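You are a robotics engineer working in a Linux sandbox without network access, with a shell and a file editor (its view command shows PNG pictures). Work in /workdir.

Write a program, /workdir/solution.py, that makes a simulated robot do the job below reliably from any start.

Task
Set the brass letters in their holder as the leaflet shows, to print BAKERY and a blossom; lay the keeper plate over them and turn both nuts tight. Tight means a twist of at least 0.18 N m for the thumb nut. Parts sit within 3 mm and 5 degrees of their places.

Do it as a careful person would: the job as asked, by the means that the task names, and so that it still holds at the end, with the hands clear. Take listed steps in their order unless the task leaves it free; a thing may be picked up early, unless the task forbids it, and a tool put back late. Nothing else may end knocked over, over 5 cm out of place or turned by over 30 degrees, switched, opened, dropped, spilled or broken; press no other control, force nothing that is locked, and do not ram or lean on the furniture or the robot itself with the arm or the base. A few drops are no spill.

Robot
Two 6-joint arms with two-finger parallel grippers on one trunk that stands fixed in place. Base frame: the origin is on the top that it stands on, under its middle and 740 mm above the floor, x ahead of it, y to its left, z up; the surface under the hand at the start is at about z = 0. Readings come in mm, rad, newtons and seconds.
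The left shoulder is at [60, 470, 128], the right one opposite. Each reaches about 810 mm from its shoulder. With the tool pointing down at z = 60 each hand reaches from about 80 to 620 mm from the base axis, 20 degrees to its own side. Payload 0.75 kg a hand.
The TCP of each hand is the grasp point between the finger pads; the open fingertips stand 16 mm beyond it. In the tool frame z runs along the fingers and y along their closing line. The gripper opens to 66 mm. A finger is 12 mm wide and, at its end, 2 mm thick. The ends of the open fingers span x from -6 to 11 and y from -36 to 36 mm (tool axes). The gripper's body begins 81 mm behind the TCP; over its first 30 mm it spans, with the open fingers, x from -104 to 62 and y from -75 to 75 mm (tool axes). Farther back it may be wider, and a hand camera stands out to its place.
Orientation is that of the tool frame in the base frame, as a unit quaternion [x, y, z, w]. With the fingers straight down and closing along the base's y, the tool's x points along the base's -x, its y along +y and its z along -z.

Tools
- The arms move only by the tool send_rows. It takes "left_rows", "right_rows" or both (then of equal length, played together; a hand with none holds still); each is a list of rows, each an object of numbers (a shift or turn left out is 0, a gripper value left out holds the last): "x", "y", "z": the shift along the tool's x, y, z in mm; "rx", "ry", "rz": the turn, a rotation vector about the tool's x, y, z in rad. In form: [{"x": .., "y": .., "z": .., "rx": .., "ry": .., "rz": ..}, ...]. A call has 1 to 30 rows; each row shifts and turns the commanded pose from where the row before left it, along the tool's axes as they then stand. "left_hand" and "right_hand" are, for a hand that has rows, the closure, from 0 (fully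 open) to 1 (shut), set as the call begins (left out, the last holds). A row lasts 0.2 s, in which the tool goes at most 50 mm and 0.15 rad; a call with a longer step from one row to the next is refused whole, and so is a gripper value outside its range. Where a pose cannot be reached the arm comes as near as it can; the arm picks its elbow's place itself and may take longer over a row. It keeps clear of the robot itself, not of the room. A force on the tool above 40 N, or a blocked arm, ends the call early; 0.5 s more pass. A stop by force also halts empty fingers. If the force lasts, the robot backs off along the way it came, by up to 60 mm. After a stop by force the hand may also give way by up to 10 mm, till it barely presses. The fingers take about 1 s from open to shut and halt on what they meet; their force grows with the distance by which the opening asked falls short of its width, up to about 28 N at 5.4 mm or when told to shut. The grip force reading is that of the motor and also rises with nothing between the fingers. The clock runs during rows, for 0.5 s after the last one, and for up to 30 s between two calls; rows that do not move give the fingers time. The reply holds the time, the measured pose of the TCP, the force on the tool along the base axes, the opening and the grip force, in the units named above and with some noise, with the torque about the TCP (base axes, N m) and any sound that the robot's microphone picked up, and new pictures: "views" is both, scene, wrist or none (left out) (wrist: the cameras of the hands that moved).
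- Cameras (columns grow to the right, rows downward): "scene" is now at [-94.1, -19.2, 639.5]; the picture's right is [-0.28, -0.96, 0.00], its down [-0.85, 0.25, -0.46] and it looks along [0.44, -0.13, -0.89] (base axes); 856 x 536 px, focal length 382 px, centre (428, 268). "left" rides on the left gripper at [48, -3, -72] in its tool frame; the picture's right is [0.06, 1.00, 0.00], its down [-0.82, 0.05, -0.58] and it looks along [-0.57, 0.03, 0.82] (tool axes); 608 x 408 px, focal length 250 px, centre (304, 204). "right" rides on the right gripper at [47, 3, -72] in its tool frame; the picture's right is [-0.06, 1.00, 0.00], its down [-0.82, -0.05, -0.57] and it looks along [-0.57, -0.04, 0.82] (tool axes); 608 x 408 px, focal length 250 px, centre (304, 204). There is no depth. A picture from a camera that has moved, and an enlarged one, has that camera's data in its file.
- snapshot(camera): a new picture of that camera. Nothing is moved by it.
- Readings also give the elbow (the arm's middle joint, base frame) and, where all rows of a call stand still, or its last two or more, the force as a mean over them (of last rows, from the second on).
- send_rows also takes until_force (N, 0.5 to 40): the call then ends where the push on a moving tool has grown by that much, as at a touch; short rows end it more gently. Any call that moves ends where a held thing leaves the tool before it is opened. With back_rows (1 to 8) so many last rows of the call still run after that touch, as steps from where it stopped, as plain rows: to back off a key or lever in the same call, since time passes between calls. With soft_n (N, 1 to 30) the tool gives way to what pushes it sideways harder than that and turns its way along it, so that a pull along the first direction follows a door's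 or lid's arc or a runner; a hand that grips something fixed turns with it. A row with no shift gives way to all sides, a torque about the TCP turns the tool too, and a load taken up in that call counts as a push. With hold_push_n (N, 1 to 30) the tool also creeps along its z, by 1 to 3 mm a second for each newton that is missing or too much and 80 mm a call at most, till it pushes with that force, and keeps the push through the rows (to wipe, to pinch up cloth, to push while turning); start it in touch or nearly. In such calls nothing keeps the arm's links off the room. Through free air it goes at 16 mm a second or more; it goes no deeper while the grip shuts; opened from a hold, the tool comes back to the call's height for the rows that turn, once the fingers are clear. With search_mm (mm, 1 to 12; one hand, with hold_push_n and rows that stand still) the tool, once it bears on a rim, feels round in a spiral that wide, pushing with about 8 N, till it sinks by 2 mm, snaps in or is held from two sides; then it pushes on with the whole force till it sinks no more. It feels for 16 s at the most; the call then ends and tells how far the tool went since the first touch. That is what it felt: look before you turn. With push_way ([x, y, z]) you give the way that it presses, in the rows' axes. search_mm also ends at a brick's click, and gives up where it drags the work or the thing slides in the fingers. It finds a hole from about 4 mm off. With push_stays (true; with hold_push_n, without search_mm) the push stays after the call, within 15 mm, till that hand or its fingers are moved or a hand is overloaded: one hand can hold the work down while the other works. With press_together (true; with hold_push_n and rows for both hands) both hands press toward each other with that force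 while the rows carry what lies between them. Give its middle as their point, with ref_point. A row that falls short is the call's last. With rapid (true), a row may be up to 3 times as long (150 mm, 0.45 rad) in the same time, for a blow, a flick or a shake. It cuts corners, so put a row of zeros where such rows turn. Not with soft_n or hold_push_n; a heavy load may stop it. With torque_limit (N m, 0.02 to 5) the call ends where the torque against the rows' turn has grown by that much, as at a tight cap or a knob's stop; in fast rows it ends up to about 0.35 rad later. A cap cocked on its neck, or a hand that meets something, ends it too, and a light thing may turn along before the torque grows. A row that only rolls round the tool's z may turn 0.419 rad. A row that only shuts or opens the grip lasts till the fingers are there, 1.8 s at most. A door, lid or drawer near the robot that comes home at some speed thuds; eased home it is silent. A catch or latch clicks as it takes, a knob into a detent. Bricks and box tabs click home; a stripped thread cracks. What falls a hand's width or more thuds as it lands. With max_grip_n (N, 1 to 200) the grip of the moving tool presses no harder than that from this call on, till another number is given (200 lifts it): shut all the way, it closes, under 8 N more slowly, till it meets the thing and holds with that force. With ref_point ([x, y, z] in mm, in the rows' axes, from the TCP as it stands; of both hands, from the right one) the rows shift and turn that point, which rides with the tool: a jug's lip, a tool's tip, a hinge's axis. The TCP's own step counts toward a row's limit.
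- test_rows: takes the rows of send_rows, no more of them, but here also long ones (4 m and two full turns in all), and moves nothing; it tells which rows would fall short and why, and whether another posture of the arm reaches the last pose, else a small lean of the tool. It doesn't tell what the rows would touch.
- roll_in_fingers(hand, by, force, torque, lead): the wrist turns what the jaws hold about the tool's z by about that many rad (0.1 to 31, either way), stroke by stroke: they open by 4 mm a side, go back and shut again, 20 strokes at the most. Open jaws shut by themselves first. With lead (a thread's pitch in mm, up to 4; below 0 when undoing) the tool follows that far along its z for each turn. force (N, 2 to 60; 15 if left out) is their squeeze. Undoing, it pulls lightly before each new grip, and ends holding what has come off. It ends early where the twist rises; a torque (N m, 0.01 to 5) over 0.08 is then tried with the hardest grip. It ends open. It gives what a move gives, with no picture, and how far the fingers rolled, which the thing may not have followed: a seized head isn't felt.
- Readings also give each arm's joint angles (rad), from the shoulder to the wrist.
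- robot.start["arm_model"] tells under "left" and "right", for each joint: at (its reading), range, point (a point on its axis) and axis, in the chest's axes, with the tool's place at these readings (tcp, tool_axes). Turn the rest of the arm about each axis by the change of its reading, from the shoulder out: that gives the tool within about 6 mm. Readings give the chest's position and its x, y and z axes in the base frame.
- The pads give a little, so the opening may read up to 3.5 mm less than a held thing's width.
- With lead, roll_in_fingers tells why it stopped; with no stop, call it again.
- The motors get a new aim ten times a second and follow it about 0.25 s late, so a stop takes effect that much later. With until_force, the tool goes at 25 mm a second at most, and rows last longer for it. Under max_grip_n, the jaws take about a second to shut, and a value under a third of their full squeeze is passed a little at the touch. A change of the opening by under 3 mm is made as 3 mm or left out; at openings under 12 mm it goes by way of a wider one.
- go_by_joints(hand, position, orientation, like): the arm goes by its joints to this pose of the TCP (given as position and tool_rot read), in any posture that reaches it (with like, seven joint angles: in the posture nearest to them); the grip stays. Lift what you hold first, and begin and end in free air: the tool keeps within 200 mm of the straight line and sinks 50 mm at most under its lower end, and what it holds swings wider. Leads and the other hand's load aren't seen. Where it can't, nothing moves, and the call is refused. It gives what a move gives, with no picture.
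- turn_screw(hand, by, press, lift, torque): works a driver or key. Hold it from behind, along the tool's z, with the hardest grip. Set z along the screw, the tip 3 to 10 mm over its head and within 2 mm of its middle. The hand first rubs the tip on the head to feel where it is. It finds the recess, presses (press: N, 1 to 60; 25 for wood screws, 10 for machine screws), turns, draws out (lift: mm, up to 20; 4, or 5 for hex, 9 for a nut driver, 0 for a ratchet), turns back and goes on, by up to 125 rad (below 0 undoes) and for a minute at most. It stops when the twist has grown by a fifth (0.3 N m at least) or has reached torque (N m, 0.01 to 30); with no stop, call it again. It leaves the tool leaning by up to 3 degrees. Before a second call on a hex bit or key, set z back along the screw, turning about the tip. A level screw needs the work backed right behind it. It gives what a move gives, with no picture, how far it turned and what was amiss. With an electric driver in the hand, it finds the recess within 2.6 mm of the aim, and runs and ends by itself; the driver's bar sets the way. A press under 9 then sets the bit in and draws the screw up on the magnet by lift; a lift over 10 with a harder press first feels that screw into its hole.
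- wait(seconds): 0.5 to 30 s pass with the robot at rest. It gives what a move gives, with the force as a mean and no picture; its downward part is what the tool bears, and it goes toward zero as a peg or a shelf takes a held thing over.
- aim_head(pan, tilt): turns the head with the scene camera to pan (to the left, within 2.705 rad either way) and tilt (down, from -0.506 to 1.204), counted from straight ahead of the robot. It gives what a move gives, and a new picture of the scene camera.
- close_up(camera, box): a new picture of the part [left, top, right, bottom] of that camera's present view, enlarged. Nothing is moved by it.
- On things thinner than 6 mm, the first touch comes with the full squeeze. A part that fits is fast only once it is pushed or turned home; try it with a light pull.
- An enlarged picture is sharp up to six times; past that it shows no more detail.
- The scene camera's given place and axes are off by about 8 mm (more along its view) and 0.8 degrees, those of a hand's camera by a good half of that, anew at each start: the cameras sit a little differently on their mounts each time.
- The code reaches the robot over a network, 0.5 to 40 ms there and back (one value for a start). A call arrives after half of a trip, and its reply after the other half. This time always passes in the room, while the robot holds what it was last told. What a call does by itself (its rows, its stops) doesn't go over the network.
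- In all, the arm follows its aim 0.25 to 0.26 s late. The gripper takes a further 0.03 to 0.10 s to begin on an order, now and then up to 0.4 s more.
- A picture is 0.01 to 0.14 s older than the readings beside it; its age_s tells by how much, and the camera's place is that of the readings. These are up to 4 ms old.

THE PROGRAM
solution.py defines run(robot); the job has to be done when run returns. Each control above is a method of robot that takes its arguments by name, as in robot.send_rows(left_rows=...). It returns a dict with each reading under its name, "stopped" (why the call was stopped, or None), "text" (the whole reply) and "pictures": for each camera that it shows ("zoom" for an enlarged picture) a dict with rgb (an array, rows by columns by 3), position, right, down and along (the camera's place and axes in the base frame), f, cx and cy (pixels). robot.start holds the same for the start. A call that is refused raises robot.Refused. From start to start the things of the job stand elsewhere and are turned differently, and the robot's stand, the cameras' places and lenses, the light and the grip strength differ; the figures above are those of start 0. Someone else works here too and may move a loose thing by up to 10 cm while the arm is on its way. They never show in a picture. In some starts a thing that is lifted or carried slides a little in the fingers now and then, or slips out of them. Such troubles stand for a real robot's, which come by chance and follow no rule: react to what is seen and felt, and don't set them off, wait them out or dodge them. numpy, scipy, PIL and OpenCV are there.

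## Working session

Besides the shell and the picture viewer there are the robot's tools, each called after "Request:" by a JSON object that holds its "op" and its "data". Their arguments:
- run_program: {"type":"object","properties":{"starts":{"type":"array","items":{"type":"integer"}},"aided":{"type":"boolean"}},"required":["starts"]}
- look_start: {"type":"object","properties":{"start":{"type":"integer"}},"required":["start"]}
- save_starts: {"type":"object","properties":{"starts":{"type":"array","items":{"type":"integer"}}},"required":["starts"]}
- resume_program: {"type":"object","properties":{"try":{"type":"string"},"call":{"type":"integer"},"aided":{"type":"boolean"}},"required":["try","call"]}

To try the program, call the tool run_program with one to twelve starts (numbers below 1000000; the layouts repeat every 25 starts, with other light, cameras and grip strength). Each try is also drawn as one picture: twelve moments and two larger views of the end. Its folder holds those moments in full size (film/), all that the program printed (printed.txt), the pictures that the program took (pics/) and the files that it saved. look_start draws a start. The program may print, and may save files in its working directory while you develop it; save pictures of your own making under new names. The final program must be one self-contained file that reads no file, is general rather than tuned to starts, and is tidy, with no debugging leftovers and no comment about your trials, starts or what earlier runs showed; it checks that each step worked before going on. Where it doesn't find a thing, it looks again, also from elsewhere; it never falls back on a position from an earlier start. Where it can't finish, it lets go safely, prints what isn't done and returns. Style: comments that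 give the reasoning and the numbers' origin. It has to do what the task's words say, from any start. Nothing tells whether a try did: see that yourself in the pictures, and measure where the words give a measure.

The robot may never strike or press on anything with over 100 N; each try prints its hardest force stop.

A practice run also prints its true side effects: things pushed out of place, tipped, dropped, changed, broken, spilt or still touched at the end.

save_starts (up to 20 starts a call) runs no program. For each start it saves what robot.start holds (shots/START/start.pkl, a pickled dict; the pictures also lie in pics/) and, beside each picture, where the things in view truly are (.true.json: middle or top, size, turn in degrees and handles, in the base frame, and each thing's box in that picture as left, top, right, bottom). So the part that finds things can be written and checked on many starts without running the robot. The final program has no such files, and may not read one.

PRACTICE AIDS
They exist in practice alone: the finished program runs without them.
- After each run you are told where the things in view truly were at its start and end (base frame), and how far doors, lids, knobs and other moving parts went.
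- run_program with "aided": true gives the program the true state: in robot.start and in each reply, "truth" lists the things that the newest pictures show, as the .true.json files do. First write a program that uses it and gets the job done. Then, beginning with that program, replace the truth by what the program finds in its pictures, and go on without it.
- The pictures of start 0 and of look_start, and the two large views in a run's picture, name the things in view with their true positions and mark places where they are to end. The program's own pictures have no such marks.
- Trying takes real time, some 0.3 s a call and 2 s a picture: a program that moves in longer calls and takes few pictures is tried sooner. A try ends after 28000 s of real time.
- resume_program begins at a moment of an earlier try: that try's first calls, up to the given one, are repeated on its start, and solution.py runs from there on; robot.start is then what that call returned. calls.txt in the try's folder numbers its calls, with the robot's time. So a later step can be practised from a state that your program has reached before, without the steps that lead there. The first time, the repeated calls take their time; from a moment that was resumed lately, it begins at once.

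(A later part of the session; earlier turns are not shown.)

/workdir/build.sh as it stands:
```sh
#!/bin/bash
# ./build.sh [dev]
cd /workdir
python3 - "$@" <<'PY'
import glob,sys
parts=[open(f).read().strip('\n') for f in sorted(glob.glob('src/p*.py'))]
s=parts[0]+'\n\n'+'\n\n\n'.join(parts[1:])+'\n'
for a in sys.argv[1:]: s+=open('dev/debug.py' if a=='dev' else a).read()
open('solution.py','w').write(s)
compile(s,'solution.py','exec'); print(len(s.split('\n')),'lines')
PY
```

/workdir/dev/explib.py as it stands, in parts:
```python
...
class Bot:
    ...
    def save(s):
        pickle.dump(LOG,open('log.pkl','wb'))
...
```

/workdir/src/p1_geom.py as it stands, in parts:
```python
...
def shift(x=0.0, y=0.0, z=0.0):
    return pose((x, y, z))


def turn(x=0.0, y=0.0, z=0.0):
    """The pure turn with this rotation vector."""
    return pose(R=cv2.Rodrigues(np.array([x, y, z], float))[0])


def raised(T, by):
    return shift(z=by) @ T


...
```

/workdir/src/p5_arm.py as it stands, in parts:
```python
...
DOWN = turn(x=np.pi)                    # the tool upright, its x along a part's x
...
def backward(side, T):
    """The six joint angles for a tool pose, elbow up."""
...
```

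Request:
{"op": "run_program", "data": {"starts": [0]}}

```text
start 0: the program ran to its end; ended at 750 s after 507 calls; force stops 0; side effects: none; picture: runs/011_start0/film.png
truly, at the start (base frame, mm): letter b block middle [324.0, 171.0, 12.0], turned 20.0 degrees; letter a block middle [-9.0, -131.0, 12.0], turned 118.0 degrees; letter k block middle [179.0, 214.0, 12.0], turned -90.0 degrees; letter e block middle [277.0, 20.0, 12.0], turned -103.0 degrees; letter r block middle [223.0, -477.0, 12.0], turned 126.0 degrees; letter y block middle [154.0, 119.0, 12.0], turned -99.0 degrees; blossom block middle [201.0, -341.0, 12.0], turned -2.0 degrees; keeper plate middle [255.0, -193.0, 17.0], turned -91.0 degrees; thumb nut middle [101.0, 333.0, 5.0], turned 2.0 degrees; thumb nut middle [288.0, -357.0, 5.0], turned 45.0 degrees; leaflet middle [478.0, -164.0, 133.0], turned -102.0 degrees; keeper rest middle [255.0, -193.0, 7.0], turned -91.0 degrees; type holder middle [160.0, -110.0, 20.0], turned -90.0 degrees; letter p block middle [70.0, 80.0, 12.0], turned -86.0 degrees; letter f block middle [80.0, -380.0, 12.0], turned -85.0 degrees; gold foil reel middle [560.0, -440.0, 50.0], turned 90.0 degrees
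truly, at the end (base frame, mm): letter b block middle [160.0, -171.0, 26.0], turned -90.0 degrees; letter a block middle [160.0, -152.0, 26.0], turned -90.0 degrees; letter k block middle [160.0, -131.0, 26.0], turned -90.0 degrees; letter e block middle [161.0, -112.0, 26.0], turned -90.0 degrees; letter r block middle [161.0, -93.0, 26.0], turned -90.0 degrees; letter y block middle [158.0, 93.0, 12.0], turned -2.0 degrees; blossom block middle [201.0, -341.0, 12.0], turned -2.0 degrees; keeper plate middle [255.0, -193.0, 17.0], turned -91.0 degrees; thumb nut middle [101.0, 333.0, 5.0], turned 2.0 degrees; thumb nut middle [288.0, -357.0, 5.0], turned 45.0 degrees; cake slice blank right side middle [218.0, 642.0, 1.0], turned to -0.0 degrees (shut 90.0, open 0.0); letter f block middle [80.0, -380.0, 12.0], turned -85.0 degrees; cake slice blank right ear middle [109.0, 610.0, 1.0], turned to -0.0 degrees (shut 107.0, open 0.0); cake slice blank middle [208.0, 700.0, 1.0], turned -90.0 degrees; silver foil reel middle [540.0, -520.0, 30.0], turned 90.0 degrees; gold foil reel middle [560.0, -440.0, 50.0], turned 90.0 degrees
truly, parts that move: cake slice blank right side turns from 90 (shut) to 0 (open) degrees: -0 at the start, -0 to -0 on the way, -0 at the end; cake slice blank right ear turns from 107 (shut) to 0 (open) degrees: -0 at the start, -0 to -0 on the way, -0 at the end
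the hand doesn't come to rest over the B
the fingers didn't get down beside the B
the hand doesn't come to rest over the B
the fingers didn't get down beside the Y
```

```bash
cd /workdir; wc -l src/*; wc -l runs/011_start0/log.txt; sed -n 1,75p runs/011_start0/log.txt | cut -c1-190
```

```text
    7 src/p0_head.py
   80 src/p1_geom.py
  157 src/p2_vision.py
  117 src/p3_parts.py
  171 src/p4_scene.py
  177 src/p5_arm.py
  261 src/p6_job.py
  970 total
700 runs/011_start0/log.txt
[1 t6]  move left [270. 470. 220.] err [ 0.5  0.9 -2.1] r[-1.1 -0.2 -0.1] F[ 4.1 -1.   2.2]
[2 t6] calibrate left q0.9290780141843972 [ 48.8  -4.6 -72.4]
[3 t10]  move right [ 270. -470.  220.] err [-0.8  0.9 -1.1] r[ 0.9 -0.1  0. ] F[ 3.7 -0.1  2.1]
[4 t10] calibrate right q0.8582089552238806 [ 43.6   7.2 -68.1]
[5 t12]   search survey s0.97 d [ 90.  -12.5   0. ] r[  0.   0. -12.]
[5 t12]   search survey s0.89 d [ 50. -90.   0.] r[0. 0. 0.]
[22 t12] SURVEY holder [ 159.9 -110.6   21.9] h-90.0 tilt[-0.1 -0.3] keeper [ 255.  -192.7   14.3] h-91.2 tilt[-0.2  0.1] cov False nuts [] leaflet [ 387.5 -150.     0. ] h-102.0 tilt[0. 0.]
[22 t12]    seated 
[22 t12]    loose R:224,-479,126 nut:288,-358,1 ?:-75,-340,-0 blo:202,-342,178 A:-9,-131,118 E:278,20,-103 ?:433,50,-0 P:70,80,-86 Y:154,119,-98 B:325,172,21 K:179,214,-90 nut:101,334,-1 ?:-
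[22 t12] PICK left B [325.1 171.9  -0.2] h20.5 tilt[ 0.  -0.1] hold [-4.3  0.  26.5] r[-0.  0.  0.]
[24 t36]  move left [321.  170.4  68.8] err [ 2.4 -0.3  6.5] r[-0.9 -0.4  0.7] F[ 0.9 -0.5  1.8]
[25 t38]  opening 35.2 -> 35.0
[26 t40]  settle left [321.  170.4  63.8] err [ 1.3 -0.1  5.7] r[-0.9 -0.6  0.1] lead [-1.3  0.1 -5.7] F[ 0.9 -0.3  1.2]
[27 t40]   search sight s0.90 d [-8.7 -5.3 -0. ] r[0. 0. 0.]
[27 t40]   fit1 sight q0.97 d [-0.3 -0.7  1.1] r[-2.8  1.1  1.6]
[27 t40]   level [318.8 166.7   0.6] h22.2 tilt[-0. -0.] bias [3.  0.1 0. ]
[28 t42]  settle left [314.8 165.   44.6] err [ 1.4 -1.3 -0.8] r[-0.  -0.  -0.1] lead [-2.7  1.4 -4.9] F[ 1.8 -0.6  1.8]
[29 t42]   fit2 sight q0.96 d [0.8 0.2 0.6] r[-0.1 -0.3  0.4]
[29 t42]   level [319.2 167.1   1.2] h22.6 tilt[ 0. -0.] bias [ 2.9  0.4 -0. ]
[30 t44]  settle left [315.2 165.5  45.2] err [-0.8  1.3  1.3] r[ 0.2 -0.   0.1] lead [-1.9  0.1 -6.1] F[0.1 0.8 1.3]
[31 t44]   fit3 sight q0.96 d [-0.1  0.1 -0.4] r[ 0.4  0.  -0.1]
[31 t44]   level [319.2 166.9   0.8] h22.5 tilt[0. 0.] bias [ 2.6  0.2 -0. ]
[32 t46]  settle left [315.3 165.3  44.8] err [-0.9 -1.5  0.5] r[-0.2  0.  -0. ] lead [-1.   1.6 -6.6] F[ 1.2 -1.8  2.1]
[33 t46]   fit4 sight q0.96 d [-0.   0.1  0.4] r[-0.3 -0.   0.2]
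[33 t46]   level [319.1 167.1   1.2] h22.7 tilt[-0. -0.] bias [ 2.8  0.4 -0. ]
[34 t48]  settle left [315.1 165.5  45.2] err [-0.3  0.3  0. ] r[ 0.2 -0.  -0.3] lead [-0.7  1.3 -6.6] F[ 1.3 -0.7  1.8]
[35 t48]   fit5 sight q0.98 d [-0.  -0.2 -0.1] r[ 0.2  0.  -0.2]
[35 t48]   level [319.2 166.8   1.1] h22.5 tilt[0. 0.] bias [ 2.6  0.3 -0. ]
[36 t49]  move left [315.3 165.2  27.6] err [ 0.8 -1.  -0.3] r[-0.1 -0.3  0. ] F[ 0.6 -0.8  2.1]
[37 t51]  opening 0.0 -> 20.3
[38 t52]  move left [315.7 164.   71.4] err [ -4.2   3.5 -14.3] r[ 1.2  1.4 -0.1] F[ 0.6  0.2 -4. ]
[39 t52]   fit6 check_grip q0.94 d [ 1.  -0.3  1.2] r[-0.5 -0.2  0.2]
[39 t52]   grip [  4.8  -0.3 -25.1] r[-0.4  0.1  0.2] w20.3
[39 t52] PUT left [270.  60.   0.] h90.0 tilt[0. 0.]
[40 t56]  move left [269.9  55.2  65.1] err [ 1.6  0.2 -0.8] r[0.3 0.4 0. ] F[ 0.6 -0.5  1.3]
[41 t56]   fit7 check_grip q0.96 d [0.1 0.1 0.2] r[ 0.2  0.1 -0. ]
[41 t56]   grip [  4.9  -0.2 -24.9] r[-0.2  0.2  0.2] w20.3
[42 t58]  settle left [269.9  55.   36.9] err [ 2.2  0.4 -0.5] r[0.3 0.1 0.2] lead [-3.   0.9 -6.2] F[0.3 0.9 1.9]
[43 t58]  move left [269.9  55.   30.9] err [0.7 0.7 0.3] r[-0.1 -0.   0. ] F[ 1.4 -0.4  0.8]
[44 t59]  move left [269.9  55.   27.9] err [ 0.3  0.4 -0.6] r[0.2 0.1 0. ] F[-0.2  0.7  1.6]
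[45 t60]  move left [269.9  55.   24.9] err [0.5 0.1 1.1] r[ 0.1 -0.   0. ] F[-0.2  1.9  4.1]
[46 t61]  move left [269.9  55.   21.9] err [ 0.7 -0.3  4. ] r[-0.1 -0.   0. ] F[-1.2  2.8  9.3]
[47 t63]  opening 34.3 -> 34.3
[48 t64]  move left [271.   54.7  61.9] err [ -3.5   5.5 -14.3] r[1.5 0.7 0. ] F[ 0.9 -0.1 -3.7]
[49 t70]  move left [270. 470. 220.] err [ -7.    1.  -12.8] r[-0.8  1.1 -0.3] F[-0.6 -0.8 -2.4]
[55 t70] SURVEY holder [ 158.8 -109.5   24.1] h-90.2 tilt[-0.5 -0.1] keeper [ 255.  -192.7   14.4] h-91.1 tilt[-0.2  0.1] cov False nuts [] leaflet [ 387.5 -150.     0. ] h-102.0 tilt[0. 0.]
[55 t70]    seated 
[55 t70]    loose R:224,-479,126 nut:288,-358,1 ?:-75,-340,-0 blo:202,-342,178 A:-9,-131,118 E:278,20,-103 B:276,64,88 P:70,80,-86 Y:154,119,-98 K:179,214,-90 nut:101,334,-1 ?:-87,420,-0 ?:1
[55 t70] PICK left B [275.8  64.   -0. ] h88.1 tilt[-0.1 -0. ] hold [-4.3  0.  26.5] r[-0.  0.  0.]
[56 t81]  move left [275.6  59.7  69. ] err [-2.3 -0.2  1.8] r[-0.2 -0.1  0.8] F[ 0.6 -0.6  2.3]
[57 t83]  opening 35.2 -> 34.3
[58 t85]  settle left [275.6  59.7  64. ] err [ 1.2 -1.1  0.1] r[-0.1 -0.3 -0.1] lead [-4.2  2.  -6.3] F[ 1.1 -0.1  2.6]
[59 t85]   search sight s0.95 d [-6.  8. -0.] r[0. 0. 0.]
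[59 t85]   fit8 sight q0.96 d [0.4 0.5 1.3] r[1.1 0.3 1.7]
[59 t85]   level [268.3  59.    1.1] h89.8 tilt[-0.  0.] bias [ 2.9 -0.8  0. ]
[60 t87]  settle left [268.3  54.7  45.1] err [-0.5  0.5  0.8] r[ 0.  -0.2  0.2] lead [-3.7  1.5 -7.1] F[1.4 0.6 3.4]
[61 t87]   fit9 sight q0.96 d [ 0.3 -0.  -0.2] r[ 0.1 -0.1  0.1]
[61 t87]   level [268.4  59.2   0.9] h89.9 tilt[0. 0.] bias [ 2.8 -0.9  0. ]
[62 t88]  move left [268.4  54.9  27.4] err [-0.8 -0.5 -1.7] r[-0.1 -0.   0.2] F[0.6 0.2 2.5]
[63 t90]  opening 0.0 -> 20.3
[64 t91]  move left [267.1  54.7  69.4] err [ -4.    5.2 -18.4] r[ 1.9  1.2 -0.1] F[ 0.5  0.  -5. ]
[65 t91]   fit10 check_grip q0.95 d [ 0.1 -0.2  1.6] r[-0.4  0.2  0.3]
[65 t91]   grip [  4.9  -0.2 -23.2] r[-0.4  0.2  0.1] w20.3
[65 t91] PUT left [270.  60.   0.] h90.0 tilt[0. 0.]
[66 t93]  move left [269.9  55.1  63.2] err [-4.2 -1.3 -0.7] r[-0.1  0.3  0.2] F[-0.4  1.4  0.9]
[67 t93]   fit11 check_grip q0.96 d [0.  0.  0.1] r[0.  0.1 0. ]
[67 t93]   grip [  4.9  -0.2 -23.1] r[-0.4  0.3  0.2] w20.3
[68 t95]  settle left [269.9  55.   35.1] err [-1.2  0.7 -2.1] r[0.1 0.4 0.1] lead [-2.5  0.8 -5. ] F[ 0.9 -0.5  1.9]
[69 t96]  move left [269.9  55.   29.1] err [-0.3 -0.7  0.6] r[-0.1  0.2  0. ] F[-0.6  0.6  0.8]
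[70 t96]  move left [269.9  55.   26.1] err [ 0.1 -1.2  1.3] r[-0.1  0.1  0. ] F[ 1.5 -0.2  1. ]
[71 t97]  move left [269.9  55.   23.1] err [-0.  -1.4  1.5] r[-0.1  0.1  0. ] F[1.2 0.1 3.8]
[72 t98]  move left [269.9  55.   20.1] err [ 0.1 -1.5  4.4] r[-0.1  0.1  0. ] F[-0.4  0.3  8.3]
[73 t100]  opening 34.3 -> 34.3
[74 t101]  move left [269.3  52.4  63.7] err [ -2.4   3.7 -14.1] r[ 1.7  0.9 -0.1] F[-0.2 -0.2 -3. ]
[75 t106]  move left [270. 470. 220.] err [ -6.1   0.3 -11.7] r[-1.   1.3 -0.6] F[-0.2  0.1 -2.8]
```

```bash
cd /workdir && grep -n "PICK\|PUT\|TROUBLE\|seated .\+" runs/011_start0/log.txt | grep -v "seated $" | cut -c1-150; grep -n "PICK right A" runs/011_start0/log.txt | tail -1
```

```text
10:[22 t12] PICK left B [325.1 171.9  -0.2] h20.5 tilt[ 0.  -0.1] hold [-4.3  0.  26.5] r[-0.  0.  0.]
34:[39 t52] PUT left [270.  60.   0.] h90.0 tilt[0. 0.]
49:[55 t70] PICK left B [275.8  64.   -0. ] h88.1 tilt[-0.1 -0. ] hold [-4.3  0.  26.5] r[-0.  0.  0.]
64:[65 t91] PUT left [270.  60.   0.] h90.0 tilt[0. 0.]
79:[79 t108] PICK left B [279.9  63.2  -0. ] h88.2 tilt[-0.1 -0. ] hold [-4.3  0.  26.5] r[-0.  0.  0.]
94:[89 t126] PUT left [270.  60.   0.] h90.0 tilt[0. 0.]
109:[106 t143] PICK left B [276.4  63.9   0. ] h88.6 tilt[-0. -0.] hold [-4.3  0.  26.5] r[-0.  0.  0.]
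130:[120 t169] PUT left [270.  60.   0.] h90.0 tilt[0. 0.]
145:[134 t185] PICK left B [277.3  63.1  -0. ] h88.0 tilt[-0. -0.] hold [-4.3  0.  26.5] r[-0.  0.  0.]
163:[146 t206] PUT left [270.  60.   0.] h90.0 tilt[0. 0.]
178:[161 t223] PICK left B [277.   63.6  -0. ] h87.9 tilt[-0.1 -0. ] hold [-4.3  0.  26.5] r[-0.  0.  0.]
193:[171 t243] PUT left [270.  60.   0.] h90.0 tilt[0. 0.]
208:[187 t259] PICK left B [275.2  66.2  -0. ] h90.5 tilt[-0.1 -0. ] hold [-4.3  0.  26.5] r[-0.  0.  0.]
226:[199 t282] PUT left [270.  60.   0.] h90.0 tilt[0. 0.]
241:[214 t298] PICK right B [275.4  62.1  -0. ] h88.3 tilt[-0.1 -0. ] hold [-4.3  0.  26.5] r[-0.  0.  0.]
263:[228 t322] TROUBLE the hand doesn't come to rest over the B
268:[234 t328] PICK right B [275.4  62.1  -0. ] h88.3 tilt[-0.1 -0. ] hold [-4.3  0.  26.5] r[-0.  0.  0.]
285:[245 t348] TROUBLE the fingers didn't get down beside the B
290:[251 t355] PICK right B [275.4  62.1  -0. ] h88.3 tilt[-0.1 -0. ] hold [-4.3  0.  26.5] r[-0.  0.  0.]
312:[265 t378] TROUBLE the hand doesn't come to rest over the B
317:[270 t385] PICK right B [275.6  62.1  -0. ] h88.2 tilt[-0.1 -0. ] hold [-4.3  0.  26.5] r[-0.  0.  0.]
358:[297 t427]    seated B:0.45,0.4,0.4
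360:[297 t427] PICK right A [  -9.2 -131.5    0.2] h118.3 tilt[-0.  -0.1] hold [-4.3  0.  26.5] r[-0.  0.  0.]
427:[334 t484]    seated B:0.56,0.5,0.2 A:-0.23,0.4,1.0
429:[334 t484] PICK left K [179.4 214.1  -0. ] h-90.0 tilt[-0. -0.] hold [-4.3  0.  26.5] r[-0.  0.  0.]
450:[348 t505] PUT left [180.  75.   0.] h-90.0 tilt[0. 0.]
463:[364 t523]    seated B:0.56,0.5,0.2 A:-0.23,0.4,0.9
465:[364 t523] PICK right K [188.1  79.9   0.1] h-91.7 tilt[-0.1 -0. ] hold [-4.3  0.  26.5] r[-0.  0.  0.]
545:[407 t586]    seated B:0.60,-0.1,0.3 A:-0.13,-0.4,0.6 K:-0.06,-0.4,0.5
547:[407 t586] PICK right E [278.   20.2  -0.1] h-102.9 tilt[-0. -0.] hold [-4.3  0.  26.5] r[-0.  0.  0.]
611:[443 t637]    seated B:0.57,-0.1,0.1 A:-0.08,-0.4,0.4 K:-0.05,-0.4,0.3 E:0.02,0.4,0.4
613:[443 t637] PICK right R [ 223.9 -478.7   -0.4] h126.0 tilt[ 0.  -0.1] hold [-4.3  0.  26.5] r[-0.  0.  0.]
652:[468 t677]    seated B:0.56,-0.1,0.2 A:-0.07,-0.5,0.5 K:-0.04,-0.5,0.4 E:0.09,0.3,0.6 R:-0.02,0.4,0.3
654:[468 t677] PICK left Y [154.2 119.2  -0.1] h-98.3 tilt[ 0. -0.] hold [-4.3  0.  26.5] r[-0.  0.  0.]
669:[478 t695] PUT left [150.  90.   0.] h-0.0 tilt[0. 0.]
682:[495 t720]    seated B:0.54,-0.2,0.1 A:-0.07,-0.5,0.5 K:-0.04,-0.5,0.4 E:0.09,0.3,0.6 R:-0.02,0.4,0.3
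684:[495 t720] PICK right Y [158.   92.8  -0.1] h-2.3 tilt[-0.1 -0.2] hold [-4.3  0.  26.5] r[-0.  0.  0.]
698:[505 t741] TROUBLE the fingers didn't get down beside the Y
360:[297 t427] PICK right A [  -9.2 -131.5    0.2] h118.3 tilt[-0.  -0.1] hold [-4.3  0.  26.5] r[-0.  0.  0.]
```

View /workdir/runs/011_start0/film.png

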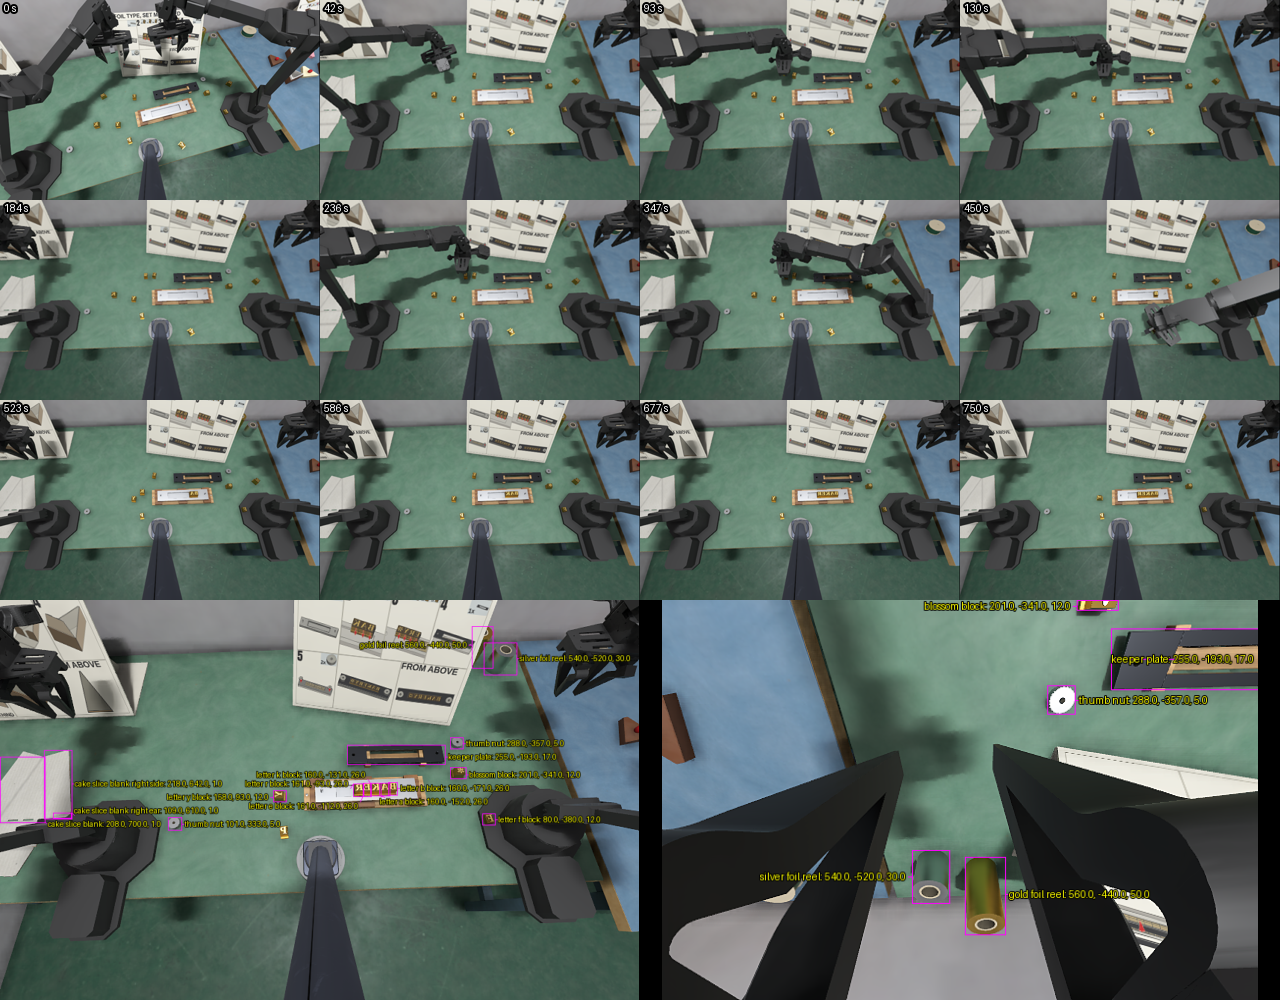

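```bash
cd /workdir && sed -n '241,263p;268,286p' runs/011_start0/log.txt | grep -v "fit\|level" | cut -c1-170; echo; sed -n '465,544p' runs/011_start0/log.txt | grep -v "grip" | cut -c1-170
```

```text
[214 t298] PICK right B [275.4  62.1  -0. ] h88.3 tilt[-0.1 -0. ] hold [-4.3  0.  26.5] r[-0.  0.  0.]
[215 t306]  move right [275.3  57.9  69. ] err [2.8 1.5 1.1] r[-0.2 -0.4  0.3] F[2.  3.8 1.2]
[216 t308]  opening 35.2 -> 35.0
[217 t311]  settle right [275.3  57.9  64. ] err [-1.9  3.6  3.2] r[-0.   0.1 -0.1] lead [ 1.9 -3.6 -3.2] F[-1.7 -4.6  0.6]
[218 t311]   search sight s0.94 d [-4.   0.7  0. ] r[-0. -0.  0.]
[219 t313]  settle right [275.5  54.6  44.9] err [ 0.9 -1.2 -6.4] r[-0.2 -0.1 -0. ] lead [ 1.  -2.5  3.2] F[2.8 7.  0.9]
[221 t315]  settle right [275.6  54.5  45. ] err [ 0.7 -1.2 -1.4] r[-0.2  0.1  0. ] lead [ 0.4 -1.3  4.7] F[2.6 8.1 0.9]
[223 t317]  settle right [275.8  54.5  45.2] err [-1.4  1.4  0.2] r[ 0.1 -0.1  0.2] lead [ 1.8 -2.8  4.5] F[2.9 7.6 1.3]
[225 t319]  settle right [275.8  54.3  45.1] err [-0.2 -1.2 -2. ] r[-0.4  0.  -0.1] lead [ 2.  -1.6  6.5] F[3.4 9.2 0.9]
[227 t322]  settle right [275.8  54.5  45.1] err [ 0.1 -1.4 -3.9] r[-0.3  0.2 -0.1] lead [ 1.9 -0.2 10.4] F[ 3.3 10.6  0.2]
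[228 t322] TROUBLE the hand doesn't come to rest over the B
[234 t328] PICK right B [275.4  62.1  -0. ] h88.3 tilt[-0.1 -0. ] hold [-4.3  0.  26.5] r[-0.  0.  0.]
[235 t337]  move right [275.3  57.9  69. ] err [ 4.9  2.5 15.1] r[ 1.2 -0.7  0.3] F[0.9 0.8 1.6]
[236 t338]  opening 35.2 -> 35.0
[237 t340]  settle right [275.3  57.9  64. ] err [-0.1  2.6  1.6] r[ 0.2 -0.2  0.1] lead [ 2.  -2.9  8.8] F[ 4.9 10.4  0.7]
[238 t340]   search sight s0.96 d [-4.  -0.7 -0. ] r[-0.  0. -0.]
[239 t343]  settle right [275.6  54.4  44.8] err [ 1.1 -2.   1. ] r[-0.1  0.5 -0.3] lead [ 0.9 -0.8  7.8] F[ 4.  11.2  0.3]
[241 t345]  settle right [275.8  54.5  45.4] err [-0.7  1.5  5.4] r[ 0.5 -0.4 -0. ] lead [ 1.6 -2.3  2.4] F[2.  7.6 1.7]
[243 t347]  settle right [276.   54.3  45.2] err [ 0.6 -0.1  2.1] r[ 0.3 -0.1  0.1] lead [ 0.9 -2.2  0.3] F[1.2 4.3 1.8]
[245 t348]  move right [275.9  54.5  27.8] err [ 1.4 -0.7  6.2] r[ 0.3 -0.5  0. ] F[-0.4  0.8  1.5]
[245 t348] TROUBLE the fingers didn't get down beside the B
[246 t354]  move right [ 270. -470.  220.] err [-2.1 -0.2 -3.9] r[1.  1.  0.1] F[ 0.3  1.1 -3.5]

[364 t523] PICK right K [188.1  79.9   0.1] h-91.7 tilt[-0.1 -0. ] hold [-4.3  0.  26.5] r[-0.  0.  0.]
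[366 t534]  move right [188.3  84.3  69.1] err [ 4.  -3.4 -0.1] r[-0.6 -0.2 -0.3] F[1.1 2.3 1.8]
[367 t536]  opening 35.2 -> 34.3
[368 t538]  settle right [188.3  84.3  64.1] err [ 0.  -2.1 -5.6] r[-0.5  0.1  0.2] lead [ 2.7 -2.5  1.5] F[0.1 2.8 1.5]
[369 t538]   search sight s0.92 d [6.  1.3 0. ] r[-0.  0. -0.]
[369 t538]   fit91 sight q0.97 d [ 1.  -0.7  0.9] r[-0.8 -2.2 -1.1]
[369 t538]   level [189.4  75.1   0.7] h-92.7 tilt[-0.  0.] bias [ 0.8 -1.  -0. ]
[370 t540]  settle right [189.6  79.4  44.7] err [-0.4  1.7  5. ] r[ 0.2 -0.1  0.1] lead [ 3.2 -4.3 -3.4] F[0.1 2.4 2.4]
[371 t540]   fit92 sight q0.96 d [-0.2 -0.   0.1] r[-0.  -0.1  0. ]
[371 t540]   level [189.5  75.3   0.8] h-92.7 tilt[-0.  0.] bias [ 1. -1. -0.]
[372 t542]  settle right [189.7  79.6  44.8] err [ 1.  -0.5  0.1] r[ 0.   0.  -0.3] lead [ 2.1 -3.7 -3.6] F[-0.7  1.4  1.4]
[373 t542]   fit93 sight q0.94 d [-0.3  0.2 -0.1] r[0.1 0.1 0.1]
[373 t542]   level [189.6  75.5   0.7] h-92.6 tilt[ 0. -0.] bias [ 0.9 -0.8 -0. ]
[374 t544]  move right [189.8  79.8  27.2] err [ 1.9 -0.5  1.1] r[ 0.1  0.  -0.2] F[-0.2  0.8  2.1]
[375 t546]  opening 0.0 -> 20.3
[376 t547]  move right [192.2  78.6  71.3] err [ -1.5  -6.1 -22.4] r[-2.4  0.5 -0.1] F[-0.2  0.3 -3.9]
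[378 t550]  move right [ 158.8 -123.5   89.9] err [ 0.6 -2.1 -6.8] r[-1.2  0.1  0.1] F[ 1.9  6.4 -1.7]
[379 t552]  settle right [ 158.8 -123.5   79.9] err [ 0.5 -1.5  1.1] r[ 0.3 -0.1  0.1] lead [ 1.6 -2.2 -4.7] F[-0.2  1.   0.5]
[380 t552]   search sight_holder s0.76 d [ 4.7  1.3 -0. ] r[ 0. -0.  0.]
[380 t552]   fit96 sight_holder q0.76 d [ 0.   1.4 -1.7] r[ 1.1 -0.  -1.3]
[380 t552]   level [ 160.4 -113.9   23.3] h-91.3 tilt[-0. -0.] bias [ 1.   0.1 -0. ] load [14.7 -1.  32.9] r[-0.1  1.2  0.9]
[381 t554]  settle right [ 160.2 -127.8   67.7] err [-0.8  1.4 -0.3] r[0.1 0.1 0.1] lead [ 2.4 -3.7 -4.4] F[-0.5  0.3  1.1]
[382 t554]   fit98 sight_holder q0.83 d [ 0.   0.2 -0.3] r[-0.4  0.5  0.1]
[382 t554]   level [ 161.  -114.4   22.8] h-91.2 tilt[0. 0.] bias [ 0.5 -0.4 -0. ] load [16.2 -1.3 18.7] r[ 0.2 -1.3  0.1]
[383 t557]  settle right [ 160.7 -128.8   68.5] err [-0.6  0.6  0.2] r[-0.1 -0.1 -0.1] lead [ 3.  -4.3 -4.7] F[0.1 1.1 1.2]
[384 t557]   fit100 sight_holder q0.83 d [-0.3  0.  -0.2] r[ 0.  -0.1 -0.1]
[384 t557]   level [ 161.  -114.    22.6] h-91.3 tilt[-0. -0.] bias [ 0.6 -0.3 -0. ] load [17.9 -0.6 20.9] r[-0.   0.4  0.1]
[385 t559]  move right [ 160.7 -131.6   38.5] err [0.8 0.9 2.2] r[ 0.4 -0.3  0.3] F[-0.5  0.4  7.5]
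[386 t559]   fit102 sight_holder q0.92 d [ 0.3  0.6 -1.1] r[-0.  -0.6 -0.2]
[386 t559]   level [ 161.6 -114.1   21.7] h-91.5 tilt[-0.  0.] bias [ 1.2 -0.3 -0. ] load [21.6 -0.4 -5.5] r[-1.7 -1.8  0.9]
[387 t560]  move right [ 161.3 -127.9   66.1] err [ 1.  -5.2 -9.3] r[-1.1  0.6  0. ] F[ 0.6  2.  -4.5]
[388 t563]  settle right [ 161.3 -127.9   66.1] err [ 0.9 -1.4 -0.5] r[ 0.2  0.1 -0.1] lead [ 2.2 -2.9 -4.2] F[-0.7  0.1  1.6]
[389 t563]   fit104 sight_holder q0.66 d [-0.8 -0.3  0.3] r[1.7 0.5 0.1]
[389 t563]   level [ 160.  -113.7   21.9] h-91.4 tilt[ 0. -0.] bias [ 0.8  1.4 -0.1] load [18.5  2.4 18.6] r[-0.   2.5 -0.7]
[390 t565]  settle right [ 159.8 -127.7   66.6] err [-0.6  0.8  0. ] r[ 0.1 -0.2  0.1] lead [ 2.7 -3.7 -4.2] F[0.  1.1 2.5]
[391 t565]   fit106 sight_holder q0.69 d [ 0.1 -0.1 -0. ] r[0.3 0.1 0. ]
[391 t565]   level [ 159.8 -113.9   21.8] h-91.4 tilt[ 0. -0.] bias [ 0.7  1.7 -0.1] load [16.7 -0.3 18.6] r[ 0.1 -0.6  0.1]
[392 t567]  settle right [ 159.5 -128.5   67.8] err [ 0.3 -1.2 -0.5] r[-0.3 -0.  -0.3] lead [ 2.4 -2.5 -3.7] F[0.1 0.6 0.5]
[393 t567]   fit108 sight_holder q0.67 d [ 0.1  0.1 -0. ] r[-0.2 -0.2 -0.1]
[393 t567]   level [ 160.  -113.9   21.8] h-91.5 tilt[-0.  0.] bias [ 0.9  1.5 -0.1] load [19.4  0.3 19.5] r[ 0.4  0.1 -0.1]
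[394 t569]  settle right [ 159.7 -128.3   67.5] err [ 1.2 -0.4  1.1] r[-0.   0.   0.2] lead [ 1.2 -2.2 -4.9] F[-0.3 -0.6  1.4]
[395 t569]   fit110 sight_holder q0.69 d [ 0.  0. -0.] r[0.2 0.2 0.1]
[395 t569]   level [ 159.9 -114.    21.8] h-91.4 tilt[ 0. -0.] bias [ 0.7  1.7 -0.1] load [18.5  1.2 21.7] r[-0.   0.2  0.1]
[396 t572]  settle right [ 159.7 -128.1   66.6] err [-0.2  1.8 -0.3] r[ 0.3  0.  -0.2] lead [ 1.3 -4.  -4.6] F[-0.6  0.4  2. ]
[397 t572]   fit112 sight_holder q0.69 d [-0.2 -0.2  0.2] r[-0.  -0.1  0.1]
[397 t572]   level [ 159.8 -113.7   22. ] h-91.3 tilt[-0.  0.] bias [ 0.8  1.6 -0.1] load [16.3 -0.2 19.1] r[-0.2  0.4 -0.2]
[398 t574]  settle right [ 159.5 -127.9   66.9] err [-0.5 -0.9 -1.3] r[-0.2  0.1  0.1] lead [ 1.9 -3.  -3.3] F[-0.7  1.7  1.4]
[399 t574]   fit114 sight_holder q0.71 d [ 0.   0.1 -0.4] r[-0.1  0.2 -0. ]
[399 t574]   level [ 159.9 -113.9   21.5] h-91.4 tilt[0. 0.] bias [ 0.5  1.6 -0.1] load [18.7 -0.6 18. ] r[-0.  -1.  -0.1]
[400 t576]  move right [ 159.5 -132.    38.4] err [1.2 0.3 2.5] r[-0.1 -0.1  0.1] F[-0.3 -1.1  6.5]
[401 t576]   fit116 sight_holder q0.77 d [1.  1.1 0.4] r[-0.1  0.5  0.1]
[401 t576]   level [ 161.  -115.1   21.8] h-91.3 tilt[0. 0.] bias [ 0.   1.5 -0.1] load [21.3 -0.5 -6.2] r[-1.2 -1.8  0.6]
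[402 t579]  opening 34.3 -> 34.3
[403 t580]  move right [ 161.1 -131.9   81. ] err [  0.1  -5.  -10.5] r[-1.9  0.1  0.1] F[-0.6  0.3 -2.5]
[404 t585]  move right [ 270. -470.  220.] err [ 0.1  0.  -7.1] r[0.6 1.1 0.4] F[-0.9  1.2 -3.1]
[407 t586] SURVEY holder [ 158.7 -110.    25.3] h-90.0 tilt[-0.2  0.3] keeper [ 255.  -192.7   14.4] h-91.2 tilt[-0.2  0.1] cov False nuts [] leaflet [ 387.5 -150.     0.
```

```bash
cd /workdir && sed -n '465,544p' runs/011_start0/log.txt | grep "grip" | cut -c1-120 | paste - - | awk '{$1=$1};1' | cut -c1-200; cat > ov.py <<'EOF'
import sys,glob
from PIL import Image
d=sorted(glob.glob(f'runs/{sys.argv[1]}*'))[-1]
box=None
ns=sys.argv[2:]
crop=(0,0,1216,816)
if ',' in ns[0]: crop=tuple(map(int,ns[0].split(','))); ns=ns[1:]
ims=[Image.open(f'{d}/f{int(n):03d}.jpg').crop(crop) for n in ns]
w,h=ims[0].size; cols=min(len(ims),max(2,1300//w)); rows=-(-len(ims)//cols); k=min(1,1400/(cols*w))
im=Image.new('RGB',(w*cols,h*rows))
for i,x in enumerate(ims): im.paste(x,((i%cols)*w,(i//cols)*h))
im.resize((int(im.width*k),int(im.height*k)),Image.LANCZOS).save('pics/a.png')
EOF
python3 ov.py 011 300,0,940,700 99 100 101 104
cat > dev/t5.py <<'EOF'
for f in ('p1_geom','p2_vision','p3_parts','p4_scene','p5_arm'): exec(open(f'src/{f}.py').read())
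np.set_printoptions(precision=0,suppress=True,linewidth=200)
for r in (120,200,300,360,420,480,520,550,570):
    T=shift(60,-470+r,45)@turn(z=-np.pi/2)@DOWN; q=backward('right',T)
    print(r,q[[1,2,4]]*1000,(backward('right',raised(T,18))-q)[[1,2,4]]*1000,(backward('right',shift(y=10)@T)-q)[[1,2,4]]*1000)
EOF
python3 dev/t5.py
```

```text
[377 t547] fit94 check_grip q0.87 d [-0.3 -0.1 2.3] r[-0.1 0.6 -0.3] [377 t547] grip [ 3.6 -0.1 -25.3] r[-0.1 0.6 -0.2] w20.3
[380 t552] fit95 check_grip q0.81 d [-0.1 0.2 0.4] r[ 0.9 0.9 -0.5] [380 t552] grip [ 3.5 0.2 -24.8] r[ 0.8 1.5 -0.7] w20.3
[382 t554] fit97 check_grip q0.85 d [-0.2 0. -1.2] r[-0.1 -0.8 0.1] [382 t554] grip [ 3.3 0.2 -26. ] r[ 0.7 0.7 -0.6] w20.3
[384 t557] fit99 check_grip q0.81 d [ 0.2 -0. 0.7] r[-0.1 0.4 0.2] [384 t557] grip [ 3.5 0.2 -25.3] r[ 0.6 1.1 -0.4] w20.3
[386 t559] fit101 check_grip q0.77 d [ 1.5 -0.8 0.8] r[-2. -2.9 0.3] [386 t559] grip [ 5. -0.7 -24.5] r[-1.4 -1.8 -0.1] w20.3
[389 t563] fit103 check_grip q0.82 d [-1.5 0.8 -0.5] r[ 1.8 2.8 -0.4] [389 t563] grip [ 3.5 0.1 -25.1] r[ 0.4 1. -0.6] w20.3
[391 t565] fit105 check_grip q0.86 d [-0.3 0.1 -1.2] r[ 0.1 -0.5 -0. ] [391 t565] grip [ 3.2 0.2 -26.3] r[ 0.6 0.5 -0.6] w20.3
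[393 t567] fit107 check_grip q0.84 d [0.1 0.1 0.3] r[ 0.2 0.1 -0. ] [393 t567] grip [ 3.3 0.3 -26. ] r[ 0.7 0.6 -0.6] w20.3
[395 t569] fit109 check_grip q0.81 d [ 0.2 -0. 0.8] r[0.1 0.4 0. ] [395 t569] grip [ 3.5 0.2 -25.1] r[ 0.9 1. -0.6] w20.3
[397 t572] fit111 check_grip q0.79 d [-0.1 -0.1 -0.1] r[-0.1 -0. 0. ] [397 t572] grip [ 3.5 0.2 -25.3] r[ 0.7 1. -0.6] w20.3
[399 t574] fit113 check_grip q0.86 d [-0.2 0. -0.9] r[-0. -0.6 -0.2] [399 t574] grip [ 3.2 0.2 -26.2] r[ 0.7 0.5 -0.8] w20.3
[401 t576] fit115 check_grip q0.73 d [ 1. -0.6 0.8] r[-1.4 -1.2 0.6] [401 t576] grip [ 4.2 -0.4 -25.4] r[-0.7 -0.7 -0.2] w20.3
120 [-654. 2780. 1016.] [-52. -45.  97.] [ 51. -25. -26.]
200 [-309. 2555.  896.] [-49. -34.  83.] [ 36. -31.  -4.]
300 [   8. 2219.  915.] [-38. -27.  65.] [ 29. -37.   8.]
360 [ 176. 1990.  975.] [-32. -25.  57.] [ 28. -41.  13.]
420 [ 344. 1733. 1064.] [-27. -25.  52.] [ 29. -46.  18.]
480 [ 524. 1433. 1184.] [-22. -26.  48.] [ 33. -57.  24.]
520 [ 662. 1190. 1290.] [-18. -30.  48.] [ 39. -70.  31.]
550 [ 786.  962. 1393.] [-13. -36.  49.] [ 49. -92.  43.]
570 [ 891.  764. 1486.] [ -7. -48.  54.] [  68. -130.   63.]
```

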